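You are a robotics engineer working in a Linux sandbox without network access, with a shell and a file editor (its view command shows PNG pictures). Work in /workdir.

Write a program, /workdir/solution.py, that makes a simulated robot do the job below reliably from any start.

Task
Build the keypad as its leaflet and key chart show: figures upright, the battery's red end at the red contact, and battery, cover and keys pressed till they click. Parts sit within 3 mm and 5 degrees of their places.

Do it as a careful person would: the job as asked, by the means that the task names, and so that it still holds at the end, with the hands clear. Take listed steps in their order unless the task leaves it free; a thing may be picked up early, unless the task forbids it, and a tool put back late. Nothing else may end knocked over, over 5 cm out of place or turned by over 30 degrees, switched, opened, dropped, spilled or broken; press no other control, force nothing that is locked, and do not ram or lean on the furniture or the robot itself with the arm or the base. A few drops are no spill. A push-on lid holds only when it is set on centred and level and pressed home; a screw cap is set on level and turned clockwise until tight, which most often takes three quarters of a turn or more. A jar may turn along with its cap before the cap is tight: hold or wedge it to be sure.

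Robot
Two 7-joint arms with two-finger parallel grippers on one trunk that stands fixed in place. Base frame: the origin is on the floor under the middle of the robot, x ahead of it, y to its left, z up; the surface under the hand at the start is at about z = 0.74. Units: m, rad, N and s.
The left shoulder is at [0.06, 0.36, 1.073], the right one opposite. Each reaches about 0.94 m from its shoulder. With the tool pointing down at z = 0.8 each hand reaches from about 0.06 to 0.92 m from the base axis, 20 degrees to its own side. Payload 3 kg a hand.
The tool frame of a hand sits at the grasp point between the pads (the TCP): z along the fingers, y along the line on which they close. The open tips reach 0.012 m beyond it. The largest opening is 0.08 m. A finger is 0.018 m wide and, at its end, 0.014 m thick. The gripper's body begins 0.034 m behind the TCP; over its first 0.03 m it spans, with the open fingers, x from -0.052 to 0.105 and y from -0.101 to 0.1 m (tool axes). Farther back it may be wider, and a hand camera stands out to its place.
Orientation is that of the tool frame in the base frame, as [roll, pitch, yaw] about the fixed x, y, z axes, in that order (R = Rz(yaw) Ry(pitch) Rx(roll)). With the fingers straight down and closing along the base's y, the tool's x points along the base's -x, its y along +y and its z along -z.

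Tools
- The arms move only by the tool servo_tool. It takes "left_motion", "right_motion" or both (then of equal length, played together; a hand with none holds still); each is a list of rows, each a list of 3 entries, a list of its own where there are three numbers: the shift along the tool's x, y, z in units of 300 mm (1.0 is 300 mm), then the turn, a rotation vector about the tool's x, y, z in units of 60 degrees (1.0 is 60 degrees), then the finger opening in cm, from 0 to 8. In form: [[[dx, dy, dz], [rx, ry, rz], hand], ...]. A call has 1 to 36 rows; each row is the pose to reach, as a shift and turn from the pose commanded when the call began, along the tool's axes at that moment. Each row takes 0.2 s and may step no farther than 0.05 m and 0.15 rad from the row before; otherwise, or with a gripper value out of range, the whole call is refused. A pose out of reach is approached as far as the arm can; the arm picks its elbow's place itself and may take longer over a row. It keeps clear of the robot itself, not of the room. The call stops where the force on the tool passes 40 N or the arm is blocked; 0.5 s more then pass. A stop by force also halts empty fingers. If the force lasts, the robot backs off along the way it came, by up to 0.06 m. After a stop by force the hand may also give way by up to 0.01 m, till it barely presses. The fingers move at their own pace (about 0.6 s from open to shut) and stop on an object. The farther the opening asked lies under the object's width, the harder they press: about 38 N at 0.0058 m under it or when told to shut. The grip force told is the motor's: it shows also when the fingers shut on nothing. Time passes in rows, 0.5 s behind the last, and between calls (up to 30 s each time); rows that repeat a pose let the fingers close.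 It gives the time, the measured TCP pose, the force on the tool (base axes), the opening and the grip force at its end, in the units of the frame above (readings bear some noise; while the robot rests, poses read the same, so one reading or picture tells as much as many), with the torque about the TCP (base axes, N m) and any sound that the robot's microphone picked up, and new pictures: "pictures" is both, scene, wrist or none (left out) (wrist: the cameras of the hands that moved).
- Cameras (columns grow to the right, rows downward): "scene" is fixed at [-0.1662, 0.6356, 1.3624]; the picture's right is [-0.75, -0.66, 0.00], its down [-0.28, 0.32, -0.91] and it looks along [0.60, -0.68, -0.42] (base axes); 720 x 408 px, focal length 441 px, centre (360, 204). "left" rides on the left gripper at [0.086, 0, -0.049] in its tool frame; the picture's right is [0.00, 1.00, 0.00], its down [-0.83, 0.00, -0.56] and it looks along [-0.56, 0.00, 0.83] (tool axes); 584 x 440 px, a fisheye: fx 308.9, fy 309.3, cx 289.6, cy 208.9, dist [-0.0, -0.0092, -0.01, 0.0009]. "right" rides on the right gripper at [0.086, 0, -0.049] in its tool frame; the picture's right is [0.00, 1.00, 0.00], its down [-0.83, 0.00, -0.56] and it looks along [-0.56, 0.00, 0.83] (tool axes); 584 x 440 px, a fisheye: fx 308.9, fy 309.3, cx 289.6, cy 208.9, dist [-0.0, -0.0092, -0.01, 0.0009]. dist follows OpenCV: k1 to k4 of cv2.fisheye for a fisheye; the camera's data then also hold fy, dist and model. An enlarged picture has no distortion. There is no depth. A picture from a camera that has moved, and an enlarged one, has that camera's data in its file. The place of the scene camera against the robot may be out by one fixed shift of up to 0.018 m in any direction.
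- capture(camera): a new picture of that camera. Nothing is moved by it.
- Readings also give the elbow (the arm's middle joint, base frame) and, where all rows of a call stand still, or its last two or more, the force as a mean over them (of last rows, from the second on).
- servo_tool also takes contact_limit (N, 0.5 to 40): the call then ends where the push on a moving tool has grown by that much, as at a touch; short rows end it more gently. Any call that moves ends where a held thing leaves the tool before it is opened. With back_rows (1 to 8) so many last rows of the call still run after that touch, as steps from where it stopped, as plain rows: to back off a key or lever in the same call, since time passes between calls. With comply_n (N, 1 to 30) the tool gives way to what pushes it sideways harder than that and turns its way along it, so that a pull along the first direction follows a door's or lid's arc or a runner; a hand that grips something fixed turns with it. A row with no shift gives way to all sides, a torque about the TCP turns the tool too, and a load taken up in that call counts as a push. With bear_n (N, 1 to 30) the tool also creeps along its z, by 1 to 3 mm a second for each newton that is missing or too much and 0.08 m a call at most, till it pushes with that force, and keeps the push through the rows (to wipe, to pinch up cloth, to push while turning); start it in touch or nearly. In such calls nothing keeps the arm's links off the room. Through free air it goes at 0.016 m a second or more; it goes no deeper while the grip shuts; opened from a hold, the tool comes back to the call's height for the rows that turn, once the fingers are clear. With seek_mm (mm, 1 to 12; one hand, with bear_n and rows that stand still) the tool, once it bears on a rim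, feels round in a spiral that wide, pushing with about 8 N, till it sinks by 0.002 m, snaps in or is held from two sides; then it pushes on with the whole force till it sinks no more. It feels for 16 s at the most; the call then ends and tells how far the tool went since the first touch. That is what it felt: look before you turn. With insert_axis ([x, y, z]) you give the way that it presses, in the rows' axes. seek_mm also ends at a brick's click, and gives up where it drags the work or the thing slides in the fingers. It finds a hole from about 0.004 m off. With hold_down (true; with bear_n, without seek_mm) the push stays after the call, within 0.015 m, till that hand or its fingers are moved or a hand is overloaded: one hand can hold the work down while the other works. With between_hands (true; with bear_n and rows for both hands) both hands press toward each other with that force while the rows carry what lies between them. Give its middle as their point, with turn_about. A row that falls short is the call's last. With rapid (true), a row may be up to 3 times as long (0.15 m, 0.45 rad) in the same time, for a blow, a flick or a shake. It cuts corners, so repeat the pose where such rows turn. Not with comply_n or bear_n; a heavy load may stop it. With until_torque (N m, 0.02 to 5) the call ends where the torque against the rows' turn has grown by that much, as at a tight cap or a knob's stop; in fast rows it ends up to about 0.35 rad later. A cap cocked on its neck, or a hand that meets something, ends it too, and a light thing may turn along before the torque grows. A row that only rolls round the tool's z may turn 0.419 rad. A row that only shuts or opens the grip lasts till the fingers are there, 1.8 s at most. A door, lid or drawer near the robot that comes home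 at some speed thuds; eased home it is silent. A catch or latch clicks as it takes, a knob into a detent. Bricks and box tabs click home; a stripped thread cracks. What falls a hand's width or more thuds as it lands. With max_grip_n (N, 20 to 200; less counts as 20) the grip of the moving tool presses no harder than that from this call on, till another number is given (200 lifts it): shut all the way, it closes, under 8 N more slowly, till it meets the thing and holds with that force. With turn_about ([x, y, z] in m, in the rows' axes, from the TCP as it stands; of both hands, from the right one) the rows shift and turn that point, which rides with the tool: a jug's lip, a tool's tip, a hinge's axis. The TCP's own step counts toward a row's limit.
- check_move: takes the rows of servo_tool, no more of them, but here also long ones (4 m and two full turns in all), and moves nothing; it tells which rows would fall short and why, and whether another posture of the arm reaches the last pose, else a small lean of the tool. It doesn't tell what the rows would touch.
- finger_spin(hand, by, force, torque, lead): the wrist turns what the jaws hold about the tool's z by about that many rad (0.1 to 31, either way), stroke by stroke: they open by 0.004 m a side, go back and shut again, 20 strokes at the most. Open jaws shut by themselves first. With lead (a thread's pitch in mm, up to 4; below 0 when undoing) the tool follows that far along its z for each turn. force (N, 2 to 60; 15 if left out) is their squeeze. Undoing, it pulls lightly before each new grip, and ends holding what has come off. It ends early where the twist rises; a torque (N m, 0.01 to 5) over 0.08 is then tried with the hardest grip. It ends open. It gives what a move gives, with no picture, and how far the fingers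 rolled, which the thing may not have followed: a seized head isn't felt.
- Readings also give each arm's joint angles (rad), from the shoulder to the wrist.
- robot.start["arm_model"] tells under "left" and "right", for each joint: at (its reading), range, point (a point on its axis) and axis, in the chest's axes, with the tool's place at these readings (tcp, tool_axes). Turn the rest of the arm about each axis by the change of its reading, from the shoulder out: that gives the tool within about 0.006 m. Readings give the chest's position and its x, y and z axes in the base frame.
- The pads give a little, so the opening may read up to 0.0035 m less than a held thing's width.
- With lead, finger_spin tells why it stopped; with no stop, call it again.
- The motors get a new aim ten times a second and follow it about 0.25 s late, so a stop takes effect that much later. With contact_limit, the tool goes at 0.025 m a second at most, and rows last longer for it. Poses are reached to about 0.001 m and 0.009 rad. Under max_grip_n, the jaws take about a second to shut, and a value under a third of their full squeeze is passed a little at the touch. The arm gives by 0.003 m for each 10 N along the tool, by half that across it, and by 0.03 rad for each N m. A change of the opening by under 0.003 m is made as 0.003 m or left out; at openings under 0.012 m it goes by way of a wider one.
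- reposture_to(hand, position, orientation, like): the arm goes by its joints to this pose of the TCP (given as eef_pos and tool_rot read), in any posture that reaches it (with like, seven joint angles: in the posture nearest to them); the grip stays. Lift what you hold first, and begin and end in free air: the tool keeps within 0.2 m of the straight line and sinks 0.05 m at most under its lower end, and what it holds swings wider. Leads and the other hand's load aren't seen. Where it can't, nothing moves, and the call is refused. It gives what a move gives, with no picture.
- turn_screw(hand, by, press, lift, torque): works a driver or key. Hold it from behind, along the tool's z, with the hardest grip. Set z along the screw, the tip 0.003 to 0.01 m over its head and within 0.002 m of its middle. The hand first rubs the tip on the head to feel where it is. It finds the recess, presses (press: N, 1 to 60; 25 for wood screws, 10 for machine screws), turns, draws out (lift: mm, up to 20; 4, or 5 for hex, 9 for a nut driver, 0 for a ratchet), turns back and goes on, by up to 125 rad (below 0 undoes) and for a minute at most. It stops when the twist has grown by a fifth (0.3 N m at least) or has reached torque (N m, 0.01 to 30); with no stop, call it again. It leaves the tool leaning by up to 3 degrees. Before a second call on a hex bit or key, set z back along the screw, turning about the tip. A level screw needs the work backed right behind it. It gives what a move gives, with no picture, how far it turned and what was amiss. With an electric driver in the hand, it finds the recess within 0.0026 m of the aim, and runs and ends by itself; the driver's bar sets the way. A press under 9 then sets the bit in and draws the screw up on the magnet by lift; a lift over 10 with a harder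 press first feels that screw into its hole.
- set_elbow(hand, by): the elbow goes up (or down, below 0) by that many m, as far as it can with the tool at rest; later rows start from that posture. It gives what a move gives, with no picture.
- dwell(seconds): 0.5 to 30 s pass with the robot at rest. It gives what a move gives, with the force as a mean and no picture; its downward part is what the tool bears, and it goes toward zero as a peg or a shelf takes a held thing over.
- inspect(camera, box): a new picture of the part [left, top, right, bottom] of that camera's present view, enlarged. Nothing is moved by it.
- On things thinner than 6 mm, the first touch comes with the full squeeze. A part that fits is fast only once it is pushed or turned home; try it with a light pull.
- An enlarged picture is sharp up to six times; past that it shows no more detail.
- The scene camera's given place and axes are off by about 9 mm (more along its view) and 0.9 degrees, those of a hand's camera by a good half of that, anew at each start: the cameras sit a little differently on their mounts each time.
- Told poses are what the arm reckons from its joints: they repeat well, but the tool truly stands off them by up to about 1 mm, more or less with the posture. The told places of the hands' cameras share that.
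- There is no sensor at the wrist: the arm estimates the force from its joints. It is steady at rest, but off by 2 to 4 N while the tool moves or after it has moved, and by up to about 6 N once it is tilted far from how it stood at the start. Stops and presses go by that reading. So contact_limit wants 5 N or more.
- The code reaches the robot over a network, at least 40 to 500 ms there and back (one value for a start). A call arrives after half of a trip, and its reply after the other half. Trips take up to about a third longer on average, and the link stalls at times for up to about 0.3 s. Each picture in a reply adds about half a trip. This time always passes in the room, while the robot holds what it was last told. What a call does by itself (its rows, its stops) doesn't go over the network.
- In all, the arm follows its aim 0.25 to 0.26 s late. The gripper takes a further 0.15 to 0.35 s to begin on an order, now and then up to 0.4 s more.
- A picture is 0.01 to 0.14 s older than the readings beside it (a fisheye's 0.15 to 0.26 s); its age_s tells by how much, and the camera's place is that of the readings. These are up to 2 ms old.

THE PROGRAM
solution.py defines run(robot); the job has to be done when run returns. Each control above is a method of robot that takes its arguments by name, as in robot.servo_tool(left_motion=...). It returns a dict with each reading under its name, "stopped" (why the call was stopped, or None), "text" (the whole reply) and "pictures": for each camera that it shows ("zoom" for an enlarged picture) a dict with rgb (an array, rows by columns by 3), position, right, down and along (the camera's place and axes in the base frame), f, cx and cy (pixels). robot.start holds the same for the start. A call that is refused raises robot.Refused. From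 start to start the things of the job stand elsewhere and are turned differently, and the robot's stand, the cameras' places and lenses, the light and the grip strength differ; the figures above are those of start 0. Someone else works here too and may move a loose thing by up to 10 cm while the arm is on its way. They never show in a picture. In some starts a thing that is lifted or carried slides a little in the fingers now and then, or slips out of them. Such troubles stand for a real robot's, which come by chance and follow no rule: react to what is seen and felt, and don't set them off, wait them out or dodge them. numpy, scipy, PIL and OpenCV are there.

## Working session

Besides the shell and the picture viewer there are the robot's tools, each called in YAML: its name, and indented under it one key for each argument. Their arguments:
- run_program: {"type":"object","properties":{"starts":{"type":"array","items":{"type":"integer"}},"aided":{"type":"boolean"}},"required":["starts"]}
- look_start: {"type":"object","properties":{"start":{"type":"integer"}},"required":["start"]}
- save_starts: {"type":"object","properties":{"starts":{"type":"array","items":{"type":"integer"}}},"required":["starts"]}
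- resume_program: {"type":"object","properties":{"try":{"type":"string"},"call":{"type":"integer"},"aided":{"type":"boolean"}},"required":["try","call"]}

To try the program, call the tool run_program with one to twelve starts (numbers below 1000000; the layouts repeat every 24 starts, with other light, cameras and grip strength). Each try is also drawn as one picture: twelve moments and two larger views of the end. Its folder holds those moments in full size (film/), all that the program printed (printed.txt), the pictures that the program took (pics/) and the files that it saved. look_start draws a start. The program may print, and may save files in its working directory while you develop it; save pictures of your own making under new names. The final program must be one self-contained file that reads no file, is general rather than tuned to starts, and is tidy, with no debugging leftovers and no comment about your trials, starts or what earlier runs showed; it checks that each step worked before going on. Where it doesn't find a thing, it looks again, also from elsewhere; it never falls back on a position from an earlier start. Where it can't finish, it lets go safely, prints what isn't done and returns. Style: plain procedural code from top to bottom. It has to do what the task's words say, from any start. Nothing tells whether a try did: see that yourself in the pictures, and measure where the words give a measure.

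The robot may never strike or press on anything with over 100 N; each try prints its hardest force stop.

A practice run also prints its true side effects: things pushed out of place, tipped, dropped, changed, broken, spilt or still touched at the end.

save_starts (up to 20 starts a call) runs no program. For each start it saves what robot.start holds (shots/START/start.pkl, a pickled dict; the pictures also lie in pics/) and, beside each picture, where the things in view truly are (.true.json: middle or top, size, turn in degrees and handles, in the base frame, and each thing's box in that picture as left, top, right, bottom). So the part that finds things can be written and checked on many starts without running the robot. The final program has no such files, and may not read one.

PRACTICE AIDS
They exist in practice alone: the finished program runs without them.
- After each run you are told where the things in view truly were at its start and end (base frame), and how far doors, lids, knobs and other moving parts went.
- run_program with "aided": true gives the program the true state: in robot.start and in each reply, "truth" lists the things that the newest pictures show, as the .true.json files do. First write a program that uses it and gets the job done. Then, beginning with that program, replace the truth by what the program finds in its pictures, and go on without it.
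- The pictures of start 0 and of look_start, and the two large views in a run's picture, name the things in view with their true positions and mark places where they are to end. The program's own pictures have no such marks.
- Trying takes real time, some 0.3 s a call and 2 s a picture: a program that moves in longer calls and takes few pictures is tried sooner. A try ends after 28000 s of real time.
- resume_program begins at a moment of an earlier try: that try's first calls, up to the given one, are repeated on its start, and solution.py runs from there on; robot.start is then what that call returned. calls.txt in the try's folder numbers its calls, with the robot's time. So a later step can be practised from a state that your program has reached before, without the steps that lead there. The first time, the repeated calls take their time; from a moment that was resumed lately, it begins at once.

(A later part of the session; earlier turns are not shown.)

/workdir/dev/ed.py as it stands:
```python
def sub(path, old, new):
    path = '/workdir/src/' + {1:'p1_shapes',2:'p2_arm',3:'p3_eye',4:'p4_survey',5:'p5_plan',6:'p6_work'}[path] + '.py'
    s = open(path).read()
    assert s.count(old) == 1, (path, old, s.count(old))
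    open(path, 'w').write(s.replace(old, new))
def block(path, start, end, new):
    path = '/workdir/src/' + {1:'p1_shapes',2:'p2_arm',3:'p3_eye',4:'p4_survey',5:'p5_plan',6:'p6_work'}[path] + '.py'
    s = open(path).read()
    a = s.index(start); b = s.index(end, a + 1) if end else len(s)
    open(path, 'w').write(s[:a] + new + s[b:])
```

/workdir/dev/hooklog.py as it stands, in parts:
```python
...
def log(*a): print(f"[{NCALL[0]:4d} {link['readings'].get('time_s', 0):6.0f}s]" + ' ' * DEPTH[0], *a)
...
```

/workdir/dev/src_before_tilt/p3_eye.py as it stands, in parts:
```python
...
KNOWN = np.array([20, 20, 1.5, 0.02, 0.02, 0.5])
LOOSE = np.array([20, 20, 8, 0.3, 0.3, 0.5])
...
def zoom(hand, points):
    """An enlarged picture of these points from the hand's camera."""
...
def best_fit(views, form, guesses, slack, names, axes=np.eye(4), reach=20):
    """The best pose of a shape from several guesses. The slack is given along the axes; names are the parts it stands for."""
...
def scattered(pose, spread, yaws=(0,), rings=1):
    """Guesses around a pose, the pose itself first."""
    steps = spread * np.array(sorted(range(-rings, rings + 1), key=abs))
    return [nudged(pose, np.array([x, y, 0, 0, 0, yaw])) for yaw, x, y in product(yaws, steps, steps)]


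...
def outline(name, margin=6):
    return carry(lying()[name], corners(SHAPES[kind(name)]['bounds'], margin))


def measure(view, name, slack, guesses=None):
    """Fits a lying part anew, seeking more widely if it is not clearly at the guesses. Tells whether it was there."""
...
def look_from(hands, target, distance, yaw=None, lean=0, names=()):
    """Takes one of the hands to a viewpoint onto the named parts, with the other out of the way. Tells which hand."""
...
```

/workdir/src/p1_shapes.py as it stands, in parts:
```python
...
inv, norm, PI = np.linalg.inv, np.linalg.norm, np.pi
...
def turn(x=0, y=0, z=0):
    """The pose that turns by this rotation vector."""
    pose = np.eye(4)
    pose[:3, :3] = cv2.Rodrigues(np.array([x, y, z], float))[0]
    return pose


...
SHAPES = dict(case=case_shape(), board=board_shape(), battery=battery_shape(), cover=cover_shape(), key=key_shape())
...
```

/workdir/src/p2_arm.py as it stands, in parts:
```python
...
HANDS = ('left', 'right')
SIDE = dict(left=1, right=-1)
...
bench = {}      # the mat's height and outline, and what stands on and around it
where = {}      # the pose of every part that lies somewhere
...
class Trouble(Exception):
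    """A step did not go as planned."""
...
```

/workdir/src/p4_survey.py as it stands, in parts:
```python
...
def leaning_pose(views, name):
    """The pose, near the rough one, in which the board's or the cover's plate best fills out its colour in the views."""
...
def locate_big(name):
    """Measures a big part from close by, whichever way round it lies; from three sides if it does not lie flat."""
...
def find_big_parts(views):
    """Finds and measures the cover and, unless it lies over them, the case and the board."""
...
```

run_program:
  starts: [51,55,60,65,66,70]
  aided: true

```text
start 51: the program ran to its end; ended at 953 s after 401 calls; force stops 0; side effects: none; picture: runs/037_start51/film.png
truly, at the start (base frame, m): circuit board middle [0.816, 0.225, 0.77], turned -90.0 degrees; battery cell middle [0.826, 0.355, 0.756], turned 35.0 degrees; keypad cover middle [0.815, -0.115, 0.76], turned -90.0 degrees; seven key cap middle [0.583, 0.165, 0.756], turned -8.0 degrees; eight key cap middle [0.826, -0.035, 0.756], turned 123.0 degrees; nine key cap middle [0.753, -0.221, 0.756], turned 68.0 degrees; four key cap middle [0.583, -0.214, 0.756], turned 21.0 degrees; five key cap middle [0.73, 0.331, 0.756], turned 178.0 degrees; six key cap middle [0.671, -0.067, 0.756], turned -135.0 degrees; one key cap middle [0.682, 0.289, 0.756], turned 79.0 degrees; two key cap middle [0.588, 0.122, 0.756], turned 49.0 degrees; three key cap middle [0.584, 0.059, 0.756], turned 104.0 degrees; zero key cap middle [0.616, -0.097, 0.756], turned -163.0 degrees; clear key cap middle [0.82, 0.302, 0.756], turned -105.0 degrees; total key cap middle [0.866, 0.101, 0.756], turned -165.0 degrees; peg middle [0.62, -0.32, 0.746], turned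 5.0 degrees
truly, at the end (base frame, m): circuit board middle [0.742, 0.054, 0.771], turned -90.0 degrees; battery cell middle [0.753, 0.054, 0.77], turned -90.0 degrees; keypad cover middle [0.74, 0.055, 0.79], turned -90.0 degrees; seven key cap middle [0.764, 0.082, 0.798], turned -88.0 degrees; eight key cap middle [0.826, -0.035, 0.756], turned 123.0 degrees; nine key cap middle [0.753, -0.221, 0.756], turned 68.0 degrees; four key cap middle [0.583, -0.214, 0.756], turned 21.0 degrees; five key cap middle [0.73, 0.331, 0.756], turned 178.0 degrees; six key cap middle [0.671, -0.067, 0.756], turned -135.0 degrees; one key cap middle [0.682, 0.289, 0.756], turned 79.0 degrees; two key cap middle [0.588, 0.122, 0.756], turned 49.0 degrees; three key cap middle [0.584, 0.059, 0.756], turned 104.0 degrees; zero key cap middle [0.616, -0.097, 0.756], turned -163.0 degrees; clear key cap middle [0.82, 0.302, 0.756], turned -105.0 degrees; total key cap middle [0.668, 0.178, 0.756], turned 0.0 degrees; keypad case middle [0.74, 0.055, 0.767], turned -90.0 degrees
stopped by hook
[   0      0s] !! plan {'board': [77.0548781328733], 'cover': [49.04214722129875]} {}
[  94    216s]  !! board DROPPED at [772. 125. 814.] case [740.  55.] sc [] v35
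[ 155    346s]     SLID board [ 0.49 -0.2   2.48] tilt 1 open 19.8 seen [ 0.49 -0.93  0.43]
[ 232    496s]  !! cover DROPPED at [761.  10. 815.] case [740.  55.] sc [] v60
built 5 real 885 views 118 {'servo': (274, 541), 'inspe': (118, 119), 'set_e': (9, 8)} swivel 42 cpu 185

start 55: the program ran to its end; ended at 626 s after 298 calls; force stops 0; side effects: none; picture: runs/037_start55/film.png
truly, at the start (base frame, m): circuit board middle [0.816, 0.225, 0.77], turned -90.0 degrees; battery cell middle [0.899, 0.299, 0.756], turned -157.0 degrees; keypad cover middle [0.846, -0.146, 0.76], turned -14.0 degrees; seven key cap middle [0.569, 0.22, 0.756], turned 92.0 degrees; eight key cap middle [0.632, -0.258, 0.756], turned 82.0 degrees; nine key cap middle [0.745, -0.151, 0.756], turned -77.0 degrees; four key cap middle [0.602, 0.031, 0.756], turned -52.0 degrees; five key cap middle [0.628, 0.251, 0.756], turned -132.0 degrees; six key cap middle [0.612, -0.161, 0.756], turned -50.0 degrees; one key cap middle [0.919, 0.149, 0.756], turned -140.0 degrees; two key cap middle [0.66, 0.31, 0.756], turned -21.0 degrees; three key cap middle [0.683, -0.034, 0.756], turned 37.0 degrees; zero key cap middle [0.599, -0.214, 0.756], turned 53.0 degrees; clear key cap middle [0.57, 0.106, 0.756], turned -81.0 degrees; total key cap middle [0.675, 0.133, 0.756], turned 104.0 degrees; peg middle [0.62, 0.42, 0.746], turned -6.0 degrees
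truly, at the end (base frame, m): circuit board middle [0.741, 0.054, 0.771], turned -90.0 degrees; battery cell middle [0.752, 0.054, 0.77], turned -90.0 degrees; keypad cover middle [0.74, 0.055, 0.79], turned -90.0 degrees; seven key cap middle [0.764, 0.082, 0.798], turned -90.0 degrees; eight key cap middle [0.632, -0.258, 0.756], turned 82.0 degrees; nine key cap middle [0.745, -0.151, 0.756], turned -77.0 degrees; four key cap middle [0.602, 0.031, 0.756], turned -52.0 degrees; five key cap middle [0.628, 0.251, 0.756], turned -132.0 degrees; six key cap middle [0.612, -0.161, 0.756], turned -50.0 degrees; one key cap middle [0.598, 0.163, 0.756], turned 0.0 degrees; two key cap middle [0.66, 0.31, 0.756], turned -21.0 degrees; three key cap middle [0.683, -0.034, 0.756], turned 37.0 degrees; zero key cap middle [0.599, -0.214, 0.756], turned 53.0 degrees; clear key cap middle [0.57, 0.106, 0.756], turned -81.0 degrees; total key cap middle [0.675, 0.133, 0.756], turned 104.0 degrees; keypad case middle [0.74, 0.055, 0.767], turned -90.0 degrees
stopped by hook
[   0      0s] !! plan {'board': [8.28518376552904], 'cover': [54.94929293679888]} {}
[  96    220s]  !! board DROPPED at [743.  59. 814.] case [739.  55.] sc [] v35
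[ 211    448s]  !! cover DROPPED at [765.   8. 814.] case [739.  54.] sc [] v59
built 5 real 622 views 81 {'servo': (216, 445), 'inspe': (81, 86), 'set_e': (1, 1)} swivel 105 cpu 71

start 60: the program ran to its end; ended at 1040 s after 408 calls; force stops 0; side effects: none; picture: runs/037_start60/film.png
truly, at the start (base frame, m): circuit board middle [0.816, 0.175, 0.77], turned -90.0 degrees; battery cell middle [0.712, 0.259, 0.756], turned -142.0 degrees; keypad cover middle [0.815, -0.165, 0.76], turned -90.0 degrees; seven key cap middle [0.823, 0.264, 0.756], turned -59.0 degrees; eight key cap middle [0.753, -0.076, 0.756], turned -142.0 degrees; nine key cap middle [0.605, 0.034, 0.756], turned 155.0 degrees; four key cap middle [0.8, -0.26, 0.756], turned -48.0 degrees; five key cap middle [0.913, 0.168, 0.756], turned 89.0 degrees; six key cap middle [0.57, -0.142, 0.756], turned -159.0 degrees; one key cap middle [0.607, -0.091, 0.756], turned -168.0 degrees; two key cap middle [0.608, 0.139, 0.756], turned -160.0 degrees; three key cap middle [0.89, -0.062, 0.756], turned -129.0 degrees; zero key cap middle [0.635, -0.135, 0.756], turned -88.0 degrees; clear key cap middle [0.713, 0.142, 0.756], turned 152.0 degrees; total key cap middle [0.589, 0.085, 0.756], turned -30.0 degrees; peg middle [0.62, -0.37, 0.746], turned 5.0 degrees
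truly, at the end (base frame, m): circuit board middle [0.741, 0.005, 0.771], turned -90.0 degrees; battery cell middle [0.753, 0.005, 0.771], turned -91.0 degrees; keypad cover middle [0.74, 0.005, 0.79], turned -90.0 degrees; seven key cap middle [0.764, 0.032, 0.798], turned -90.0 degrees; eight key cap middle [0.753, -0.076, 0.756], turned -142.0 degrees; nine key cap middle [0.605, 0.034, 0.756], turned 155.0 degrees; four key cap middle [0.8, -0.26, 0.756], turned -48.0 degrees; five key cap middle [0.913, 0.168, 0.756], turned 89.0 degrees; six key cap middle [0.57, -0.142, 0.756], turned -159.0 degrees; one key cap middle [0.607, -0.091, 0.756], turned -168.0 degrees; two key cap middle [0.608, 0.139, 0.756], turned -161.0 degrees; three key cap middle [0.652, -0.205, 0.756], turned 0.0 degrees; zero key cap middle [0.635, -0.135, 0.756], turned -88.0 degrees; clear key cap middle [0.713, 0.142, 0.756], turned 152.0 degrees; total key cap middle [0.589, 0.085, 0.756], turned -30.0 degrees; keypad case middle [0.74, 0.005, 0.767], turned -90.0 degrees
stopped by hook
[   0      0s] !! plan {'board': [60.986405268697936], 'cover': [100.33952224371617]} {}
[  94    221s]  !! board DROPPED at [765.  58. 815.] case [740.   5.] sc [] v35
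[ 203    456s]  !! cover DROPPED at [780. -85. 815.] case [740.   4.] sc [] v60
[ 368    968s]     SLID cover [0.34 0.81 2.39] tilt 1 open 38.1 seen [-0.06  0.51 -0.3 ]
built 5 real 941 views 125 {'servo': (273, 568), 'inspe': (125, 129), 'set_e': (10, 8)} swivel 78 cpu 200

start 65: the program ran to its end; ended at 942 s after 408 calls; force stops 0; side effects: none; picture: runs/037_start65/film.png
truly, at the start (base frame, m): circuit board middle [0.816, 0.225, 0.77], turned -90.0 degrees; battery cell middle [0.687, 0.29, 0.756], turned 51.0 degrees; keypad cover middle [0.815, -0.115, 0.76], turned -90.0 degrees; seven key cap middle [0.577, 0.183, 0.756], turned 50.0 degrees; eight key cap middle [0.594, -0.249, 0.756], turned 22.0 degrees; nine key cap middle [0.615, 0.069, 0.756], turned 76.0 degrees; four key cap middle [0.613, -0.03, 0.756], turned 160.0 degrees; five key cap middle [0.791, 0.143, 0.756], turned -79.0 degrees; six key cap middle [0.833, -0.211, 0.756], turned -127.0 degrees; one key cap middle [0.855, 0.298, 0.756], turned -4.0 degrees; two key cap middle [0.891, 0.058, 0.756], turned -8.0 degrees; three key cap middle [0.571, -0.077, 0.756], turned 52.0 degrees; zero key cap middle [0.759, -0.232, 0.756], turned 54.0 degrees; clear key cap middle [0.73, 0.138, 0.756], turned -9.0 degrees; total key cap middle [0.818, 0.356, 0.756], turned -98.0 degrees; peg middle [0.62, -0.32, 0.746], turned 5.0 degrees
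truly, at the end (base frame, m): circuit board middle [0.741, 0.055, 0.771], turned -90.0 degrees; battery cell middle [0.753, 0.055, 0.77], turned -90.0 degrees; keypad cover middle [0.74, 0.055, 0.79], turned -90.0 degrees; seven key cap middle [0.764, 0.082, 0.798], turned -90.0 degrees; eight key cap middle [0.594, -0.249, 0.756], turned 22.0 degrees; nine key cap middle [0.615, 0.069, 0.756], turned 76.0 degrees; four key cap middle [0.613, -0.03, 0.756], turned 160.0 degrees; five key cap middle [0.79, 0.144, 0.756], turned -77.0 degrees; six key cap middle [0.833, -0.211, 0.756], turned -127.0 degrees; one key cap middle [0.855, 0.298, 0.756], turned -4.0 degrees; two key cap middle [0.652, -0.19, 0.756], turned 30.0 degrees; three key cap middle [0.571, -0.077, 0.756], turned 52.0 degrees; zero key cap middle [0.759, -0.232, 0.756], turned 54.0 degrees; clear key cap middle [0.73, 0.138, 0.756], turned -9.0 degrees; total key cap middle [0.818, 0.356, 0.756], turned -98.0 degrees; keypad case middle [0.74, 0.055, 0.767], turned -90.0 degrees
stopped by hook
[   0      0s] !! plan {'board': [108.0707620314104], 'cover': [103.01167653916255]} {}
[  96    226s]  !! board DROPPED at [784. 153. 814.] case [740.  54.] sc [] v35
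[ 223    565s]  !! the fingers did not shut on battery sc [] v78
[ 320    770s]  !! cover DROPPED at [782. -40. 814.] case [741.  54.] sc [] v100
built 5 real 858 views 120 {'servo': (279, 553), 'inspe': (120, 119), 'set_e': (9, 8)} swivel 134 cpu 153

start 66: the program ran to its end; ended at 1273 s after 556 calls; force stops 0; side effects: none; picture: runs/037_start66/film.png
truly, at the start (base frame, m): circuit board middle [0.816, 0.225, 0.77], turned -90.0 degrees; battery cell middle [0.866, 0.1, 0.756], turned -1.0 degrees; keypad cover middle [0.848, -0.157, 0.76], turned 5.0 degrees; seven key cap middle [0.787, 0.138, 0.756], turned 97.0 degrees; eight key cap middle [0.783, -0.039, 0.756], turned -65.0 degrees; nine key cap middle [0.683, -0.023, 0.756], turned 86.0 degrees; four key cap middle [0.709, -0.156, 0.756], turned -22.0 degrees; five key cap middle [0.913, 0.301, 0.756], turned 69.0 degrees; six key cap middle [0.575, -0.084, 0.756], turned -39.0 degrees; one key cap middle [0.599, 0.196, 0.756], turned -84.0 degrees; two key cap middle [0.595, 0.037, 0.756], turned -148.0 degrees; three key cap middle [0.877, 0.056, 0.756], turned 131.0 degrees; zero key cap middle [0.623, -0.052, 0.756], turned 162.0 degrees; clear key cap middle [0.625, 0.091, 0.756], turned 63.0 degrees; total key cap middle [0.704, 0.359, 0.756], turned -129.0 degrees; peg middle [0.62, 0.42, 0.746], turned -6.0 degrees
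truly, at the end (base frame, m): circuit board middle [0.742, 0.054, 0.771], turned -90.0 degrees; battery cell middle [0.753, 0.054, 0.771], turned -90.0 degrees; keypad cover middle [0.74, 0.054, 0.79], turned -90.0 degrees; seven key cap middle [0.764, 0.081, 0.798], turned -90.0 degrees; eight key cap middle [0.783, -0.039, 0.756], turned -65.0 degrees; nine key cap middle [0.683, -0.023, 0.756], turned 86.0 degrees; four key cap middle [0.709, -0.156, 0.756], turned -22.0 degrees; five key cap middle [0.669, 0.163, 0.756], turned -87.0 degrees; six key cap middle [0.575, -0.084, 0.756], turned -39.0 degrees; one key cap middle [0.599, 0.196, 0.756], turned -84.0 degrees; two key cap middle [0.595, 0.037, 0.756], turned -148.0 degrees; three key cap middle [0.685, 0.291, 0.756], turned -60.0 degrees; zero key cap middle [0.623, -0.052, 0.756], turned 162.0 degrees; clear key cap middle [0.625, 0.091, 0.756], turned 63.0 degrees; total key cap middle [0.704, 0.359, 0.756], turned -129.0 degrees; keypad case middle [0.74, 0.054, 0.767], turned -90.0 degrees
stopped by hook
[   0      0s] !! plan {'board': [54.82846142992925], 'cover': [76.95753901525208]} {}
[  91    198s]  !! board slipped out of the left hand sc [] v35
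[ 131    289s]  !! board DROPPED at [766. 102. 814.] case [740.  54.] sc [] v47
[ 212    447s]     SLID battery [2.09 0.68 2.85] tilt 2 open 12.6 seen [ 2.47 -0.17  1.74]
[ 220    456s]     SLID battery [1.42 0.4  2.47] tilt 2 open 12.6 seen [-0.51 -0.06  3.88]
[ 224    460s]     SLID battery [0.74 0.98 2.22] tilt 1 open 12.6 seen [ 2.74 -0.12  1.47]
[ 228    463s]     SLID battery [0.86 0.57 3.18] tilt 1 open 12.6 seen [ 2.69 -0.07  1.56]
[ 296    600s]  !! cover DROPPED at [774.  -2. 814.] case [739.  53.] sc [] v79
[ 402    910s]  !! the fingers met something on their way to cover sc [] v118
[ 511   1203s]     SLID cover [1.56 0.76 1.84] tilt 0 open 38.1 seen [0.4  1.4  0.32]
[ 549   1261s]     SLID 7 [-2.1  -1.14 -1.15] tilt 1 open 17.5 seen [-0.15 -0.17 -0.4 ]
built 5 real 1208 views 167 {'servo': (379, 749), 'inspe': (167, 155), 'set_e': (10, 10)} swivel 65 cpu 259

start 70: the program ran to its end; ended at 763 s after 335 calls; force stops 0; side effects: none; picture: runs/037_start70/film.png
truly, at the start (base frame, m): circuit board middle [0.816, 0.225, 0.77], turned -90.0 degrees; battery cell middle [0.638, 0.177, 0.756], turned 152.0 degrees; keypad cover middle [0.815, -0.115, 0.76], turned -90.0 degrees; seven key cap middle [0.879, 0.321, 0.756], turned -5.0 degrees; eight key cap middle [0.639, -0.061, 0.756], turned 23.0 degrees; nine key cap middle [0.572, -0.2, 0.756], turned 160.0 degrees; four key cap middle [0.57, -0.138, 0.756], turned -45.0 degrees; five key cap middle [0.609, 0.294, 0.756], turned -103.0 degrees; six key cap middle [0.813, -0.212, 0.756], turned -176.0 degrees; one key cap middle [0.593, -0.018, 0.756], turned -43.0 degrees; two key cap middle [0.586, 0.05, 0.756], turned 24.0 degrees; three key cap middle [0.762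, -0.206, 0.756], turned -31.0 degrees; zero key cap middle [0.598, -0.24, 0.756], turned 110.0 degrees; clear key cap middle [0.632, 0.247, 0.756], turned 135.0 degrees; total key cap middle [0.567, 0.312, 0.756], turned 111.0 degrees; peg middle [0.62, -0.32, 0.746], turned 5.0 degrees
truly, at the end (base frame, m): circuit board middle [0.742, 0.054, 0.771], turned -90.0 degrees; battery cell middle [0.753, 0.054, 0.77], turned -90.0 degrees; keypad cover middle [0.74, 0.055, 0.79], turned -90.0 degrees; seven key cap middle [0.764, 0.081, 0.798], turned -90.0 degrees; eight key cap middle [0.639, -0.061, 0.756], turned 23.0 degrees; nine key cap middle [0.572, -0.2, 0.756], turned 160.0 degrees; four key cap middle [0.57, -0.138, 0.756], turned -45.0 degrees; five key cap middle [0.609, 0.294, 0.756], turned -103.0 degrees; six key cap middle [0.813, -0.212, 0.756], turned -176.0 degrees; one key cap middle [0.593, -0.018, 0.756], turned -43.0 degrees; two key cap middle [0.586, 0.05, 0.756], turned 24.0 degrees; three key cap middle [0.762, -0.206, 0.756], turned -31.0 degrees; zero key cap middle [0.598, -0.24, 0.756], turned 110.0 degrees; clear key cap middle [0.632, 0.247, 0.756], turned 135.0 degrees; total key cap middle [0.567, 0.312, 0.756], turned 111.0 degrees; keypad case middle [0.74, 0.055, 0.767], turned -90.0 degrees
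stopped by hook
[   0      0s] !! plan {'board': [108.66705134425125], 'cover': [99.43177567550757]} {}
[  97    231s]  !! board DROPPED at [784. 153. 814.] case [740.  55.] sc [] v35
[ 206    475s]  !! cover DROPPED at [781. -35. 815.] case [740.  55.] sc [] v56
[ 245    573s]  !! cover slipped out of the right hand sc [] v67
built 5 real 677 views 87 {'servo': (241, 480), 'inspe': (87, 97), 'set_e': (7, 8)} swivel 45 cpu 75
```

```bash
cd /workdir; grep -n "~" runs/037_start55/log.txt runs/037_start65/log.txt runs/037_start60/log.txt | cut -c1-200; echo; grep -B14 -A3 "did not shut on battery sc" runs/037_start65/log.txt | cut -c1-220; echo; grep -B8 -A16 "way to cover sc" runs/037_start66/log.txt | cut -c1-220
```

```text
runs/037_start55/log.txt:38:[ 160    354s]    ~ servo_tool left swivel 57 [-0.03  1.43  0.34  0.61 -0.57  0.9  -2.46] [899. 298. 767.] dt 1
runs/037_start55/log.txt:39:[ 163    358s]    ~ servo_tool left swivel 57 [-0.03  1.43  0.34  0.61 -0.57  0.91 -2.46] [899. 298. 767.] dt 2
runs/037_start55/log.txt:49:[ 185    395s]     ~ servo_tool left swivel 105 [ 0.22  1.54  0.12  0.53 -0.89  0.53 -2.04] [917. 148. 767.] dt 3
runs/037_start55/log.txt:50:[ 186    396s]     ~ servo_tool left swivel 103 [ 0.22  1.54  0.11  0.53 -0.9   0.53 -2.03] [917. 148. 766.] dt 1
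runs/037_start55/log.txt:51:[ 187    397s]     ~ servo_tool left swivel 102 [ 0.22  1.53  0.12  0.54 -0.9   0.53 -2.04] [916. 148. 767.] dt 1
runs/037_start55/log.txt:52:[ 188    399s]     ~ servo_tool left swivel 102 [ 0.22  1.53  0.12  0.54 -0.9   0.53 -2.04] [917. 148. 767.] dt 2
runs/037_start65/log.txt:71:[ 289    710s]     ~ servo_tool left swivel 57 [ 0.09  1.34  0.56  0.82 -0.99  0.6  -2.49] [885.  61. 830.] dt 10
runs/037_start65/log.txt:73:[ 291    712s]     ~ servo_tool left swivel 60 [ 0.1   1.36  0.57  0.79 -0.97  0.62 -2.52] [886.  59. 829.] dt 2
runs/037_start65/log.txt:74:[ 292    713s]     ~ servo_tool left swivel 60 [ 0.1   1.36  0.57  0.79 -0.97  0.62 -2.52] [886.  59. 829.] dt 1
runs/037_start65/log.txt:75:[ 293    716s]     ~ servo_tool left swivel 106 [ 0.16  1.53  0.56  0.58 -0.93  0.61 -2.6 ] [886.  60. 775.] dt 3
runs/037_start65/log.txt:76:[ 294    717s]     ~ servo_tool left swivel 119 [ 0.18  1.55  0.56  0.55 -0.93  0.62 -2.59] [887.  60. 775.] dt 1
runs/037_start65/log.txt:77:[ 295    718s]     ~ servo_tool left swivel 134 [ 0.18  1.56  0.56  0.51 -0.92  0.64 -2.63] [887.  60. 775.] dt 1
runs/037_start65/log.txt:78:[ 296    720s]     ~ servo_tool left swivel 101 [ 0.16  1.53  0.56  0.59 -0.94  0.61 -2.59] [886.  59. 774.] dt 1
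runs/037_start65/log.txt:79:[ 297    721s]     ~ servo_tool left swivel 101 [ 0.16  1.53  0.56  0.59 -0.94  0.61 -2.59] [886.  60. 774.] dt 2
runs/037_start65/log.txt:80:[ 298    723s]     ~ servo_tool left swivel 58 [ 0.07  1.33  0.61  0.83 -1.02  0.63 -2.5 ] [885.  60. 839.] dt 2
runs/037_start60/log.txt:48:[ 183    415s]     ~ servo_tool right swivel -77 [ 0.16  1.5   0.44  0.67 -0.99  0.46 -2.45] [887. -62. 767.] dt 3
runs/037_start60/log.txt:49:[ 184    416s]     ~ servo_tool right swivel -78 [ 0.16  1.5   0.44  0.67 -0.99  0.45 -2.44] [888. -63. 767.] dt 1
runs/037_start60/log.txt:50:[ 185    417s]     ~ servo_tool right swivel -75 [ 0.16  1.5   0.44  0.68 -1.    0.45 -2.44] [887. -62. 767.] dt 1
runs/037_start60/log.txt:51:[ 186    419s]     ~ servo_tool right swivel -75 [ 0.16  1.5   0.43  0.68 -1.    0.45 -2.44] [887. -62. 766.] dt 2

[ 164    417s]  = examine_key ([764.  312.  756.1]) (None, None) sc [0.12, 0.11, 0.31] v63 
[ 166    422s]  = examine_key ([764.  348.  756.1]) (None, None) sc [0.11, 0.09, 0.32] v64 
[ 168    426s]  = examine_key ([782.  346.  756.1]) (None, None) sc [0.15, 0.16, 0.37] v65 
[ 172    439s]  = examine_key ([ 630.  -280.   756.1]) (None, None) sc [0.21, 0.28, 0.31] v66 
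[ 180    463s]  = examine_key ([838. 148. 792.]) (None, None) sc [0.51, 0.51, 0.69, 0.35] v69 
[ 188    498s]  = examine_key ([838. 172. 792.]) (None, None) sc [0.28, 0.33, 0.74, 0.46, 0.39] v73 
[ 188    498s] pick (board, {hand: left, grip: <[53.8 -0.  28.9] [-174.   -0.  -45.]>, width: 53.80, opening: 63.80, cost: 0.43})
[ 192    508s]  = look_again (left, board) None <[784.3 160.4 764.3] [-1.  4. -2.]>sc [0.62, 0.63] v74err [-0.7  0.4  5.3] [-1.1  4.1  0.3] tilt 4
[ 199    518s] place (left, 53.80)
[ 202    525s]  = watch (right, left, <[53.4  0.3 29. ] [-174.    0.  -45.]>) 1.27 [ 1.12 -0.31 53.76 -0.17 -0.23  0.1 ]sc [0.76, 0.88] v75err [ 0.2  0.1 -0.1] [ 0.  -0.3  0. ] tilt 0
[ 207    531s]  = watch (right, left, <[53.4  0.3 29. ] [-174.    0.  -45.]>) 0.79 [ 0.08 -0.59 14.11  0.09 -0.12 -0.14]sc [0.81, 0.9] v76err [-0.3  0.3 -0. ] [ 0.  -0.  -0.1] tilt 0
[ 214    549s] = look_at_seat (board, left) None [-0.31 -0.46 -0.9  -0.09 -0.08 -0.04]sc [0.94, 0.76] v77err [ 0.  -0.1 -0.7] [-0.1 -0.1  0.1] tilt 0
[ 214    549s] pick (battery, {hand: left, grip: <[ 0.  -0.1  7.9] [-127. -127.   -1.]>, width: 14.00, opening: 21.00, cost: 0.60})
[ 216    554s]  = look_again (left, battery) None <[686.6 290.2 756. ] [ -0.  -0. 141.]>sc [0.87] v78err [-0.4  0.2  0. ] [ 0.3 -0.2 -0.3] tilt 0
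[ 223    565s]  !! the fingers did not shut on battery sc [] v78
Looking again: the fingers did not shut on battery.
[ 226    572s] take_stock (battery)
[ 247    625s]  = locate_big (cover) None <[ 815.3 -116.3  749.3] [-0. -0. -0.]>sc [0.8] v87err [ 0.3 -1.3  0.3] [-0.3 -0.4 -0.1] tilt 0

[ 355    772s]  = examine_key ([676.  386.  756.3]) (None, None) sc [0.33, 0.33, 0.46, 0.28] v103 
[ 357    780s]  = examine_key ([638.  440.  756.3]) (None, None) sc [0.16, 0.21, 0.36] v104 
[ 363    797s]  = examine_key ([548.  386.  756.3]) (None, None) sc [0.3, 0.23, 0.6, 0.24] v107 
[ 371    825s]  = examine_key ([ 546.  -282.   756.3]) (None, None) sc [0.23, 0.24, 0.56, 0.19] v110 
[ 375    840s]  = examine_key ([602.  384.  756.3]) (None, None) sc [0.24, 0.24, 0.26] v111 
[ 391    888s]  = examine_key ([788.  -52.  756.3]) (None, <[784.3 -42.3 758.1] [92. 20. 18.]>) sc [0.3, 0.28, 0.83, 0.7, 0.55, 0.55, 0.54] v117 
[ 391    888s] pick (cover, {hand: right, grip: <[-22.5  -1.5  27. ] [ 122. -122.   11.]>, width: 39.20, opening: 46.20, cost: 2.40})
[ 395    902s]  = look_again (right, cover) None <[758.4  -6.2 777. ] [   5.   23. -152.]>sc [0.57, 0.57] v118err [-12.6  -3.2  23. ] [ -0.  -26.3 177.3] tilt 17
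[ 402    910s]  !! the fingers met something on their way to cover sc [] v118
Looking again: the fingers met something on their way to cover.
[ 405    916s] take_stock (cover)
[ 424    958s]  = locate_big (cover) None <[771.1  -5.  777.7] [16. -3. 24.]>sc [0.48, 0.84] v127err [ 0.1  2.  23.7] [15.9  0.2 -1. ] tilt 16
[ 433    986s]  = examine_key ([770.  252.  756.2]) (None, None) sc [0.29, 0.49, 0.5, 0.31] v130 
[ 435    995s]  = examine_key ([770.  196.  756.2]) (None, None) sc [0.25, 0.39, 0.39] v131 
[ 442   1014s]  = examine_key ([862.  196.  756.2]) (None, None) sc [0.32, 0.39, 0.49, 0.27] v134 
[ 450   1040s]  = examine_key ([862.  254.  756.2]) (None, None) sc [0.2, 0.25, 0.46, 0.29] v137 
[ 452   1050s]  = examine_key ([772.  222.  756.2]) (None, None) sc [0.26, 0.29, 0.36] v138 
[ 454   1055s]  = examine_key ([588.  384.  756.2]) (None, None) sc [0.18, 0.14, 0.34] v139 
[ 461   1075s]  = examine_key ([606.  438.  756.2]) (None, None) sc [0.22, 0.28, 0.47, 0.22] v142 
[ 463   1084s]  = examine_key ([634.  384.  756.2]) (None, None) sc [0.21, 0.23, 0.31] v143 
[ 465   1089s]  = examine_key ([784.  310.  756.2]) (None, None) sc [0.19, 0.22, 0.28] v144 
[ 467   1093s]  = examine_key ([764.  310.  756.2]) (None, None) sc [0.12, 0.16, 0.29] v145 
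[ 469   1097s]  = examine_key ([784.  346.  756.2]) (None, None) sc [0.19, 0.22, 0.32] v146 
[ 473   1110s]  = examine_key ([ 656.  -284.   756.2]) (None, None) sc [0.19, 0.27, 0.31] v147 
[ 476   1119s]  = examine_key ([766.  346.  756.2]) (None, None) sc [0.23, 0.18, 0.31] v148 
```

```bash
cd /workdir; grep -h "locate_big (cover)" runs/037*/log.txt | cut -c1-200 | grep -v "tilt 0"; grep -h "examine_battery" runs/037_start65/log.txt | cut -c1-200; echo; python3 - <<'EOF'
import re, glob, collections, numpy as np
S = collections.defaultdict(list)
for f in glob.glob('/workdir/runs/0[23]*/log.txt'):
    for l in open(f):
        m = re.search(r'locate_big \((\w+)\).*sc \[([^\]]*)\].*tilt (\d+)', l)
        if m and int(m.group(3)) < 2: S[m.group(1)].append(float(m.group(2).split(',')[-1]))
for k, v in S.items(): print(k, len(v), np.percentile(v, [0, 2, 5, 10, 25, 50]))
EOF
```

```text
[  46    119s]  = locate_big (cover) None <[ 814.9 -114.9  749.1] [-0. -0.  0.]>sc [0.82, 0.79, 0.81, 0.83, 0.82, 0.85, 0.74, 0.79, 0.82, 0.85, 0.87, 0.82, 0.82] v18err [-0.1  0.1  0.1] [-0.1 -0.3  0.
[ 255    556s]  = locate_big (cover) None <[756.8  -8.8 775.7] [16. -2. 10.]>sc [0.79] v69err [-0.2  3.2 18.7] [16.2  0.  -0.7] tilt 16
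[  47    117s]  = locate_big (cover) None <[ 845.5 -146.7  749.2] [ 0.  0. 76.]>sc [0.79, 0.76, 0.78, 0.85, 0.82, 0.82, 0.72, 0.75, 0.76, 0.75, 0.84, 0.79, 0.76] v18err [-0.5 -0.7  0.2] [ 0.   0.3 -0.
[ 238    515s]  = locate_big (cover) None <[774.3 -32.  767.2] [23.  1.  3.]>sc [0.26, 0.23, 0.46] v70err [ 0.3  4.  20.2] [23.3  1.1 -0.1] tilt 23
[  46    120s]  = locate_big (cover) None <[ 815.  -165.5  749.2] [-0. -0. -0.]>sc [0.81, 0.85, 0.73, 0.77, 0.74, 0.76, 0.74, 0.77, 0.79, 0.86, 0.86, 0.79, 0.84] v18err [ 0.  -0.5  0.2] [-0.1 -0.3 -0.
[ 232    531s]  = locate_big (cover) None <[780.5 -80.3 767.2] [23. -0.  1.]>sc [0.27, 0.41, 0.51] v71err [-0.5  3.7 20.2] [23.3  0.1 -0.1] tilt 23
[  47    119s]  = locate_big (cover) None <[ 815.5 -116.2  749.3] [-0. -0. -0.]>sc [0.76, 0.82, 0.77, 0.8, 0.81, 0.82, 0.71, 0.76, 0.8, 0.82, 0.82, 0.73, 0.76] v18err [ 0.5 -1.2  0.3] [-0.2 -0.5 -0. ]
[ 344    828s]  = locate_big (cover) None <[781.7 -37.1 768.2] [23. -0.  0.]>sc [0.23, 0.68] v109err [-0.3  2.9 21.2] [23.  -0.1  0.2] tilt 23
[  47    116s]  = locate_big (cover) None <[ 848.  -158.3  749.3] [-0.  0. 95.]>sc [0.78, 0.78, 0.81, 0.82, 0.83, 0.83, 0.69, 0.73, 0.84, 0.75, 0.84, 0.83, 0.78] v18err [-0.  -1.3  0.3] [-0.1  0.1 -0.
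[ 319    654s]  = locate_big (cover) None <[758.2  -6.5 777.1] [   5.   22. -153.]>sc [0.42, 0.57] v88err [-12.8  -3.5  23.1] [  0.6 -25.8 177.2] tilt 17
[ 424    958s]  = locate_big (cover) None <[771.1  -5.  777.7] [16. -3. 24.]>sc [0.48, 0.84] v127err [ 0.1  2.  23.7] [15.9  0.2 -1. ] tilt 16
[  47    128s]  = locate_big (cover) None <[ 815.6 -115.   749.2] [ 0. -0.  0.]>sc [0.8, 0.82, 0.7, 0.77, 0.74, 0.75, 0.73, 0.76, 0.8, 0.82, 0.87, 0.83, 0.85] v18err [0.6 0.  0.2] [ 0.  -0.5  0.1] til
[ 229    538s]  = locate_big (cover) None <[780.4 -33.1 767.8] [22. -1. -1.]>sc [0.25, 0.45] v65err [ 0.4  3.9 20.8] [21.7 -1.  -0. ] tilt 23
[ 270    640s]  = locate_big (cover) None <[744.8  54.8 782.7] [-0. -2. -0.]>sc [0.76] v76err [ 0.8 -0.2  3.7] [-0.1 -2.4 -0. ] tilt 2
[  56    142s]  = examine_battery ([698.  304.  756.3]) <[686.9 290.4 755.3] [ -0.  -1. 141.]> sc [0.81] v22 err [-0.1  0.4 -0.7] [ 0.5 -0.4 -0.2] tilt 0
[ 256    647s]  = examine_battery ([630.  352.  755.7]) <[621.1 337.1 755.6] [  0.   0. 151.]> sc [0.72] v91 err [ 0.1  0.1 -0.4] [-0.2  0.1 -0.4] tilt 7

cover 219 [0.58   0.6172 0.68   0.7    0.74   0.78  ]
case 163 [0.59   0.6396 0.702  0.73   0.76   0.89  ]
board 108 [0.5    0.6014 0.63   0.657  0.7    0.755 ]
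```

```bash
cd /workdir; python3 - <<'EOF'
exec(open('dev/ed.py').read())
block(4, "def locate_big(", "def find_big_parts(", '''def locate_big(name):
    """Measures a big part from close by, whichever way round it lies; from three sides if it does not lie flat."""
    hand = look_from(HANDS, where[name][:3, 3], 240, 0, names=list(where))
    views = [zoom(hand, outline(name, 15))]
    yaws = (0,) if name == 'case' and bench['rests'] else (0, PI)     # only the empty case tells its ends apart
    found = measure(views[0], name, KNOWN if name == 'case' else LOOSE, scattered(where[name], 5, yaws, 2))
    if name != 'case' and name not in clicked and not (found and where[name][2, 2] > 0.998):
        for yaw in (-1.6, 1.2):
            look_from([hand], where[name][:3, 3], 270, yaw * SIDE[hand], names=list(where))
            views.append(zoom(hand, outline(name, 30)))
        pose = leaning_pose(views, name)
        guesses = [guess for yaw in yaws for guess in scattered(pose @ turn(z=yaw), 4)]
        where[name], score = best_fit(views, SHAPES[name], guesses + [where[name]], LOOSE, [name])
        found = score > 0.35
    if not found:
        raise Trouble(f'the {name} is not to be seen')


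''')
EOF
grep -h "examine_key.*(None, None)" runs/03[3-7]*/log.txt | wc -l; python3 dev/t10.py 0 1 2 3 4 5 6 7 8 9 10 11 > dev/o1.txt & python3 dev/t10.py 12 13 14 15 16 17 18 19 20 21 22 23 > dev/o2.txt; wait; cat dev/o1.txt dev/o2.txt
```

```text
540
0 E >7:l1.4(4s AWK lean 0.00 st 708 tw 2.2 depth 12.0 skew 0.60) E >1:l1.7(3s AWK lean 0.42 st 712 tw -1.8 depth 12.0 skew 0.45)
1 E >3:l1.9(3s AWK lean 0.54 st 713 tw 0.6 depth 12.0 skew 0.45) cover:r3.1
2 >board:l0.8(1s) E >8:r5.3(0s) E >C:r1.8(1s) E >=:l1.4(6s AWK lean 0.30 st 711 tw -0.4 depth 12.0 skew 0.30)
3 >battery:l0.9(4s AWK lean 0.06 st 683 tw 2.2 depth 11.9 skew 0.75) E >=:l1.7(0s) >8:r2.6(0s) >9:r0.9(1s)
4 E >5:l1.8(1s) E >3:r1.7(3s AWK lean 0.54 st 704 tw -1.0 depth 12.0 skew 0.45)
5 E >0:r1.6(3s AWK lean 0.36 st 710 tw -0.7 depth 12.0 skew 0.45)
6 >battery:l2.2(0s) cover:l2.8
7 E >1:l2.3(2s AWK lean 0.69 st 715 tw -2.0 depth 12.0 skew 0.60)
8 
9 E >C:l1.2(3s AWK lean 0.45 st 695 tw 1.9 depth 12.0 skew 0.30)
10 >battery:l1.7(0s) >7:l2.9(1s)
11 >battery:l0.8(1s) E >8:r1.8(5s AWK lean 0.39 st 714 tw 0.1 depth 12.0 skew 0.45) >9:r2.3(0s)
12 E >3:r2.3(3s AWK lean 0.60 st 716 tw 2.1 depth 12.0 skew 0.75) >8:r1.6(1s) >5:l1.4(1s)
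13 E >7:l1.1(4s AWK lean 0.21 st 564 tw -0.8 depth 12.0 skew 0.45) E >9:l1.8(3s AWK lean 0.54 st 714 tw -2.0 depth 12.0 skew 0.30) >cover:r1.9(1s) >3:l4.4(0s)
14 >3:r3.3(0s)
15 E >2:l1.6(4s AWK lean 0.45 st 693 tw 1.8 depth 12.0 skew 0.75) E >0:l2.3(0s)
16 battery:l2.5 E >4:l2.5(3s AWK lean 0.75 st 716 tw -1.8 depth 12.0 skew 0.75) >0:r2.3(0s)
17 E >2:l6.2(3s AWK lean 0.57 st 716 tw -2.1 depth 4.5 skew 0.00) >0:r2.2(1s)
18 >battery:l1.3(0s) E >5:l1.9(4s AWK lean 0.57 st 707 tw -1.6 depth 12.0 skew 0.60) E >3:l2.7(4s AWK lean 0.48 st 715 tw -2.2 depth 9.0 skew 0.60) E >=:l0.8(4s AWK lean 0.06 st 561 tw 2.0 depth 12.0 skew 0.30)
19 E >7:l1.3(4s AWK lean 0.06 st 698 tw 2.3 depth 12.0 skew 0.60) E >9:l4.4(4s AWK lean 0.54 st 715 tw -2.2 depth 3.5 skew 0.60) >6:r2.4(1s)
20 >board:l0.8(1s) >battery:r1.7(4s AWK lean 0.39 st 705 tw 2.4 depth 11.9 skew 0.75) E >5:l2.9(5s AWK lean 0.27 st 715 tw 0.4 depth 5.5 skew 0.45) E >1:r1.2(6s AWK lean 0.15 st 666 tw -0.3 depth 12.0 skew 0.60) E >=:l1.7(5s AWK lean 0.09 st 699 tw 2.5 depth 12.0 skew 0.75)
21 >battery:l0.8(4s AWK lean 0.18 st 697 tw -0.2 depth 11.9 skew 0.45) >7:l1.5(1s) =:l2.9
22 E >7:l1.5(3s AWK lean 0.45 st 697 tw 1.8 depth 12.0 skew 0.60)
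23 9:l2.6 >0:r1.0(1s)
```

```bash
cd /workdir; cat src/p*.py > solution.py; python3 -m pyflakes solution.py 2>&1 | head; awk '{ if (length($0) > 120) n++; if (length($0) > m) m = length($0) } END { print n, m, NR }' solution.py; python3 - <<'EOF'
import ast, re, collections
s = open('/workdir/solution.py').read(); t = ast.parse(s)
names = collections.Counter(n.id for n in ast.walk(t) if isinstance(n, ast.Name) and isinstance(n.ctx, ast.Load))
for n in t.body:
    if isinstance(n, (ast.FunctionDef, ast.ClassDef)) and not names[n.name]: print('unused', n.name)
    if isinstance(n, ast.Assign):
        for x in ast.walk(n):
            if isinstance(x, ast.Name) and isinstance(x.ctx, ast.Store) and not names[x.id]: print('unused', x.id)
    if isinstance(n, ast.FunctionDef):
        loads = {x.id for x in ast.walk(n) if isinstance(x, ast.Name) and isinstance(x.ctx, ast.Load)}
        for x in ast.walk(n):
            nm = x.id if isinstance(x, ast.Name) and isinstance(x.ctx, ast.Store) else x.arg if isinstance(x, ast.arg) else None
            if nm and nm not in loads and nm != '_': print('local unused', n.name, nm)
print(sum(len(l) > 120 for l in s.splitlines()), sum(len(l) > 125 for l in s.splitlines()))
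EOF
awk 'length($0) > 120 {print FILENAME": "FNR": "length($0)}' src/p*.py | wc -l
```

```text
python3.13: No module named pyflakes
26 132 1561
unused run
26 9
26
```

```bash
cd /workdir; awk 'length($0) > 120 {print substr(FILENAME,5,2)":"FNR": "$0}' src/p*.py
```

```text
p1:148:     handles = [(display, 'y', (13, 9), 0), (display, 'x', (13, 9), 0.3), ((3.1, 18.9, -30, 30, 0, 15.6), 'y', (6, 4.5), 0.8)]
p1:181:     return shape([box], box_edges(box, 0.3, 2.2, foot=True, crease=True), 0.3, [(box, 'xyz', (5.5, 4.5, 9, 12, 3.5), 0)])
p2:180:     for pose, boxes in [bench['mat'], *bench['rests'], *[(pose, SHAPES[kind(name)]['boxes']) for name, pose in parts.items()]]:
p2:254:     """Goes to a pose by the lowest clear way: straight, or up, across and down, if need be by way of the bench's front."""
p3:146:     """The best pose of a shape from several guesses. The slack is given along the axes; names are the parts it stands for."""
p3:151:     rough = [(*fit(views, form, guess, guess, (reach, reach * 0.6, min(reach, 7)), stiffness, screens), guess) for guess in guesses]
p3:201:             pose = shift(*target - carry(facing @ mount[hand], back * distance * unit(np.array([0, -0.15, 1])))) @ facing
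p4:22:         view['colours'] = np.argmin([norm((relative - tone) * (0.2, 1, 1), axis=2) for tone in COLOURS.values()], axis=0)
p4:54:         view['open'] = ~covered(view, [*view['hands'], *more, *[(where[name], SHAPES[kind(name)]['boxes']) for name in names]])
p4:86:     """Where a big part is, as the best rectangle of its colours; of the case only the walls count. Its ends may be mixed up."""
p4:87:     colours, rests, face = dict(case=(['cream', 'white'], [0], 22), board=(['board'], [6], 2), cover=(['slate'], [0, 30], 9))[name]
p4:105:     """Outlines the mat, and gives heights to all that is not a known part: the leaning cards behind, the heaps beside."""
p4:138:     """Where keys and the battery's red end may lie: on the mat, beside it (keys show by their shading), or on a big part."""
p4:209:             guesses = [shift(*place) @ attitude for place in places for attitude in attitudes] if len(views) < 4 else [pose]
p4:216:     buried = blocked(pose[None, :3, 3], pose[:3, 3], solids([(where[part], SHAPES[part]['cores']) for part in BIG])).any()
p4:229:     red = sum(sample(np.float32(coloured(view, 'red')), pixels(view, carry(inv(camera(view)) @ pose, ends))).mean(axis=1)
p4:245:     """The pose, near the rough one, in which the board's or the cover's plate best fills out its colour in the views."""
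p4:257:     return nudged(start, differential_evolution(misfit, np.c_[-limits, limits], maxiter=80, tol=0, seed=0, polish=False).x)
p4:289:         if 'board' in built and within('cover', where['cover'], carry(where['case'], SHAPES['case']['skin'])[:, :2], -8).any():
p5:52:     """The holds that a hand can take without touching anything, cheapest first, with the price of what follows added."""
p5:63:         if cost < np.inf and width + 2 * gap < 80 and headroom(pose, hand_skin(width + 2 * gap), reliefs[margin]) > room:
p5:90:     return next((hold for hold in holds(name, price) if room_at_seat(name, hold['grip'], hold['width'], heights) > 0.9), None)
p6:87:     """For a part that has not been found: turns over a key whose figure could not be read, or else has a new search made."""
p6:149:     """Lowers the hand's load onto its seat and lets go. If it catches, it is tried from another view or a little aside."""
p6:176:         view, slack, tilts = zoom(hand, carry(seat(name), corners((-40, 40, -40, 40, -8, 15)))), SEATED, np.zeros((1, 3))
p6:180:     found = found and measure(view, name, slack, [shift(z=z) @ seat(name) @ turn(*tilt) for z in (0, 2, 5, 8) for tilt in tilts])
```

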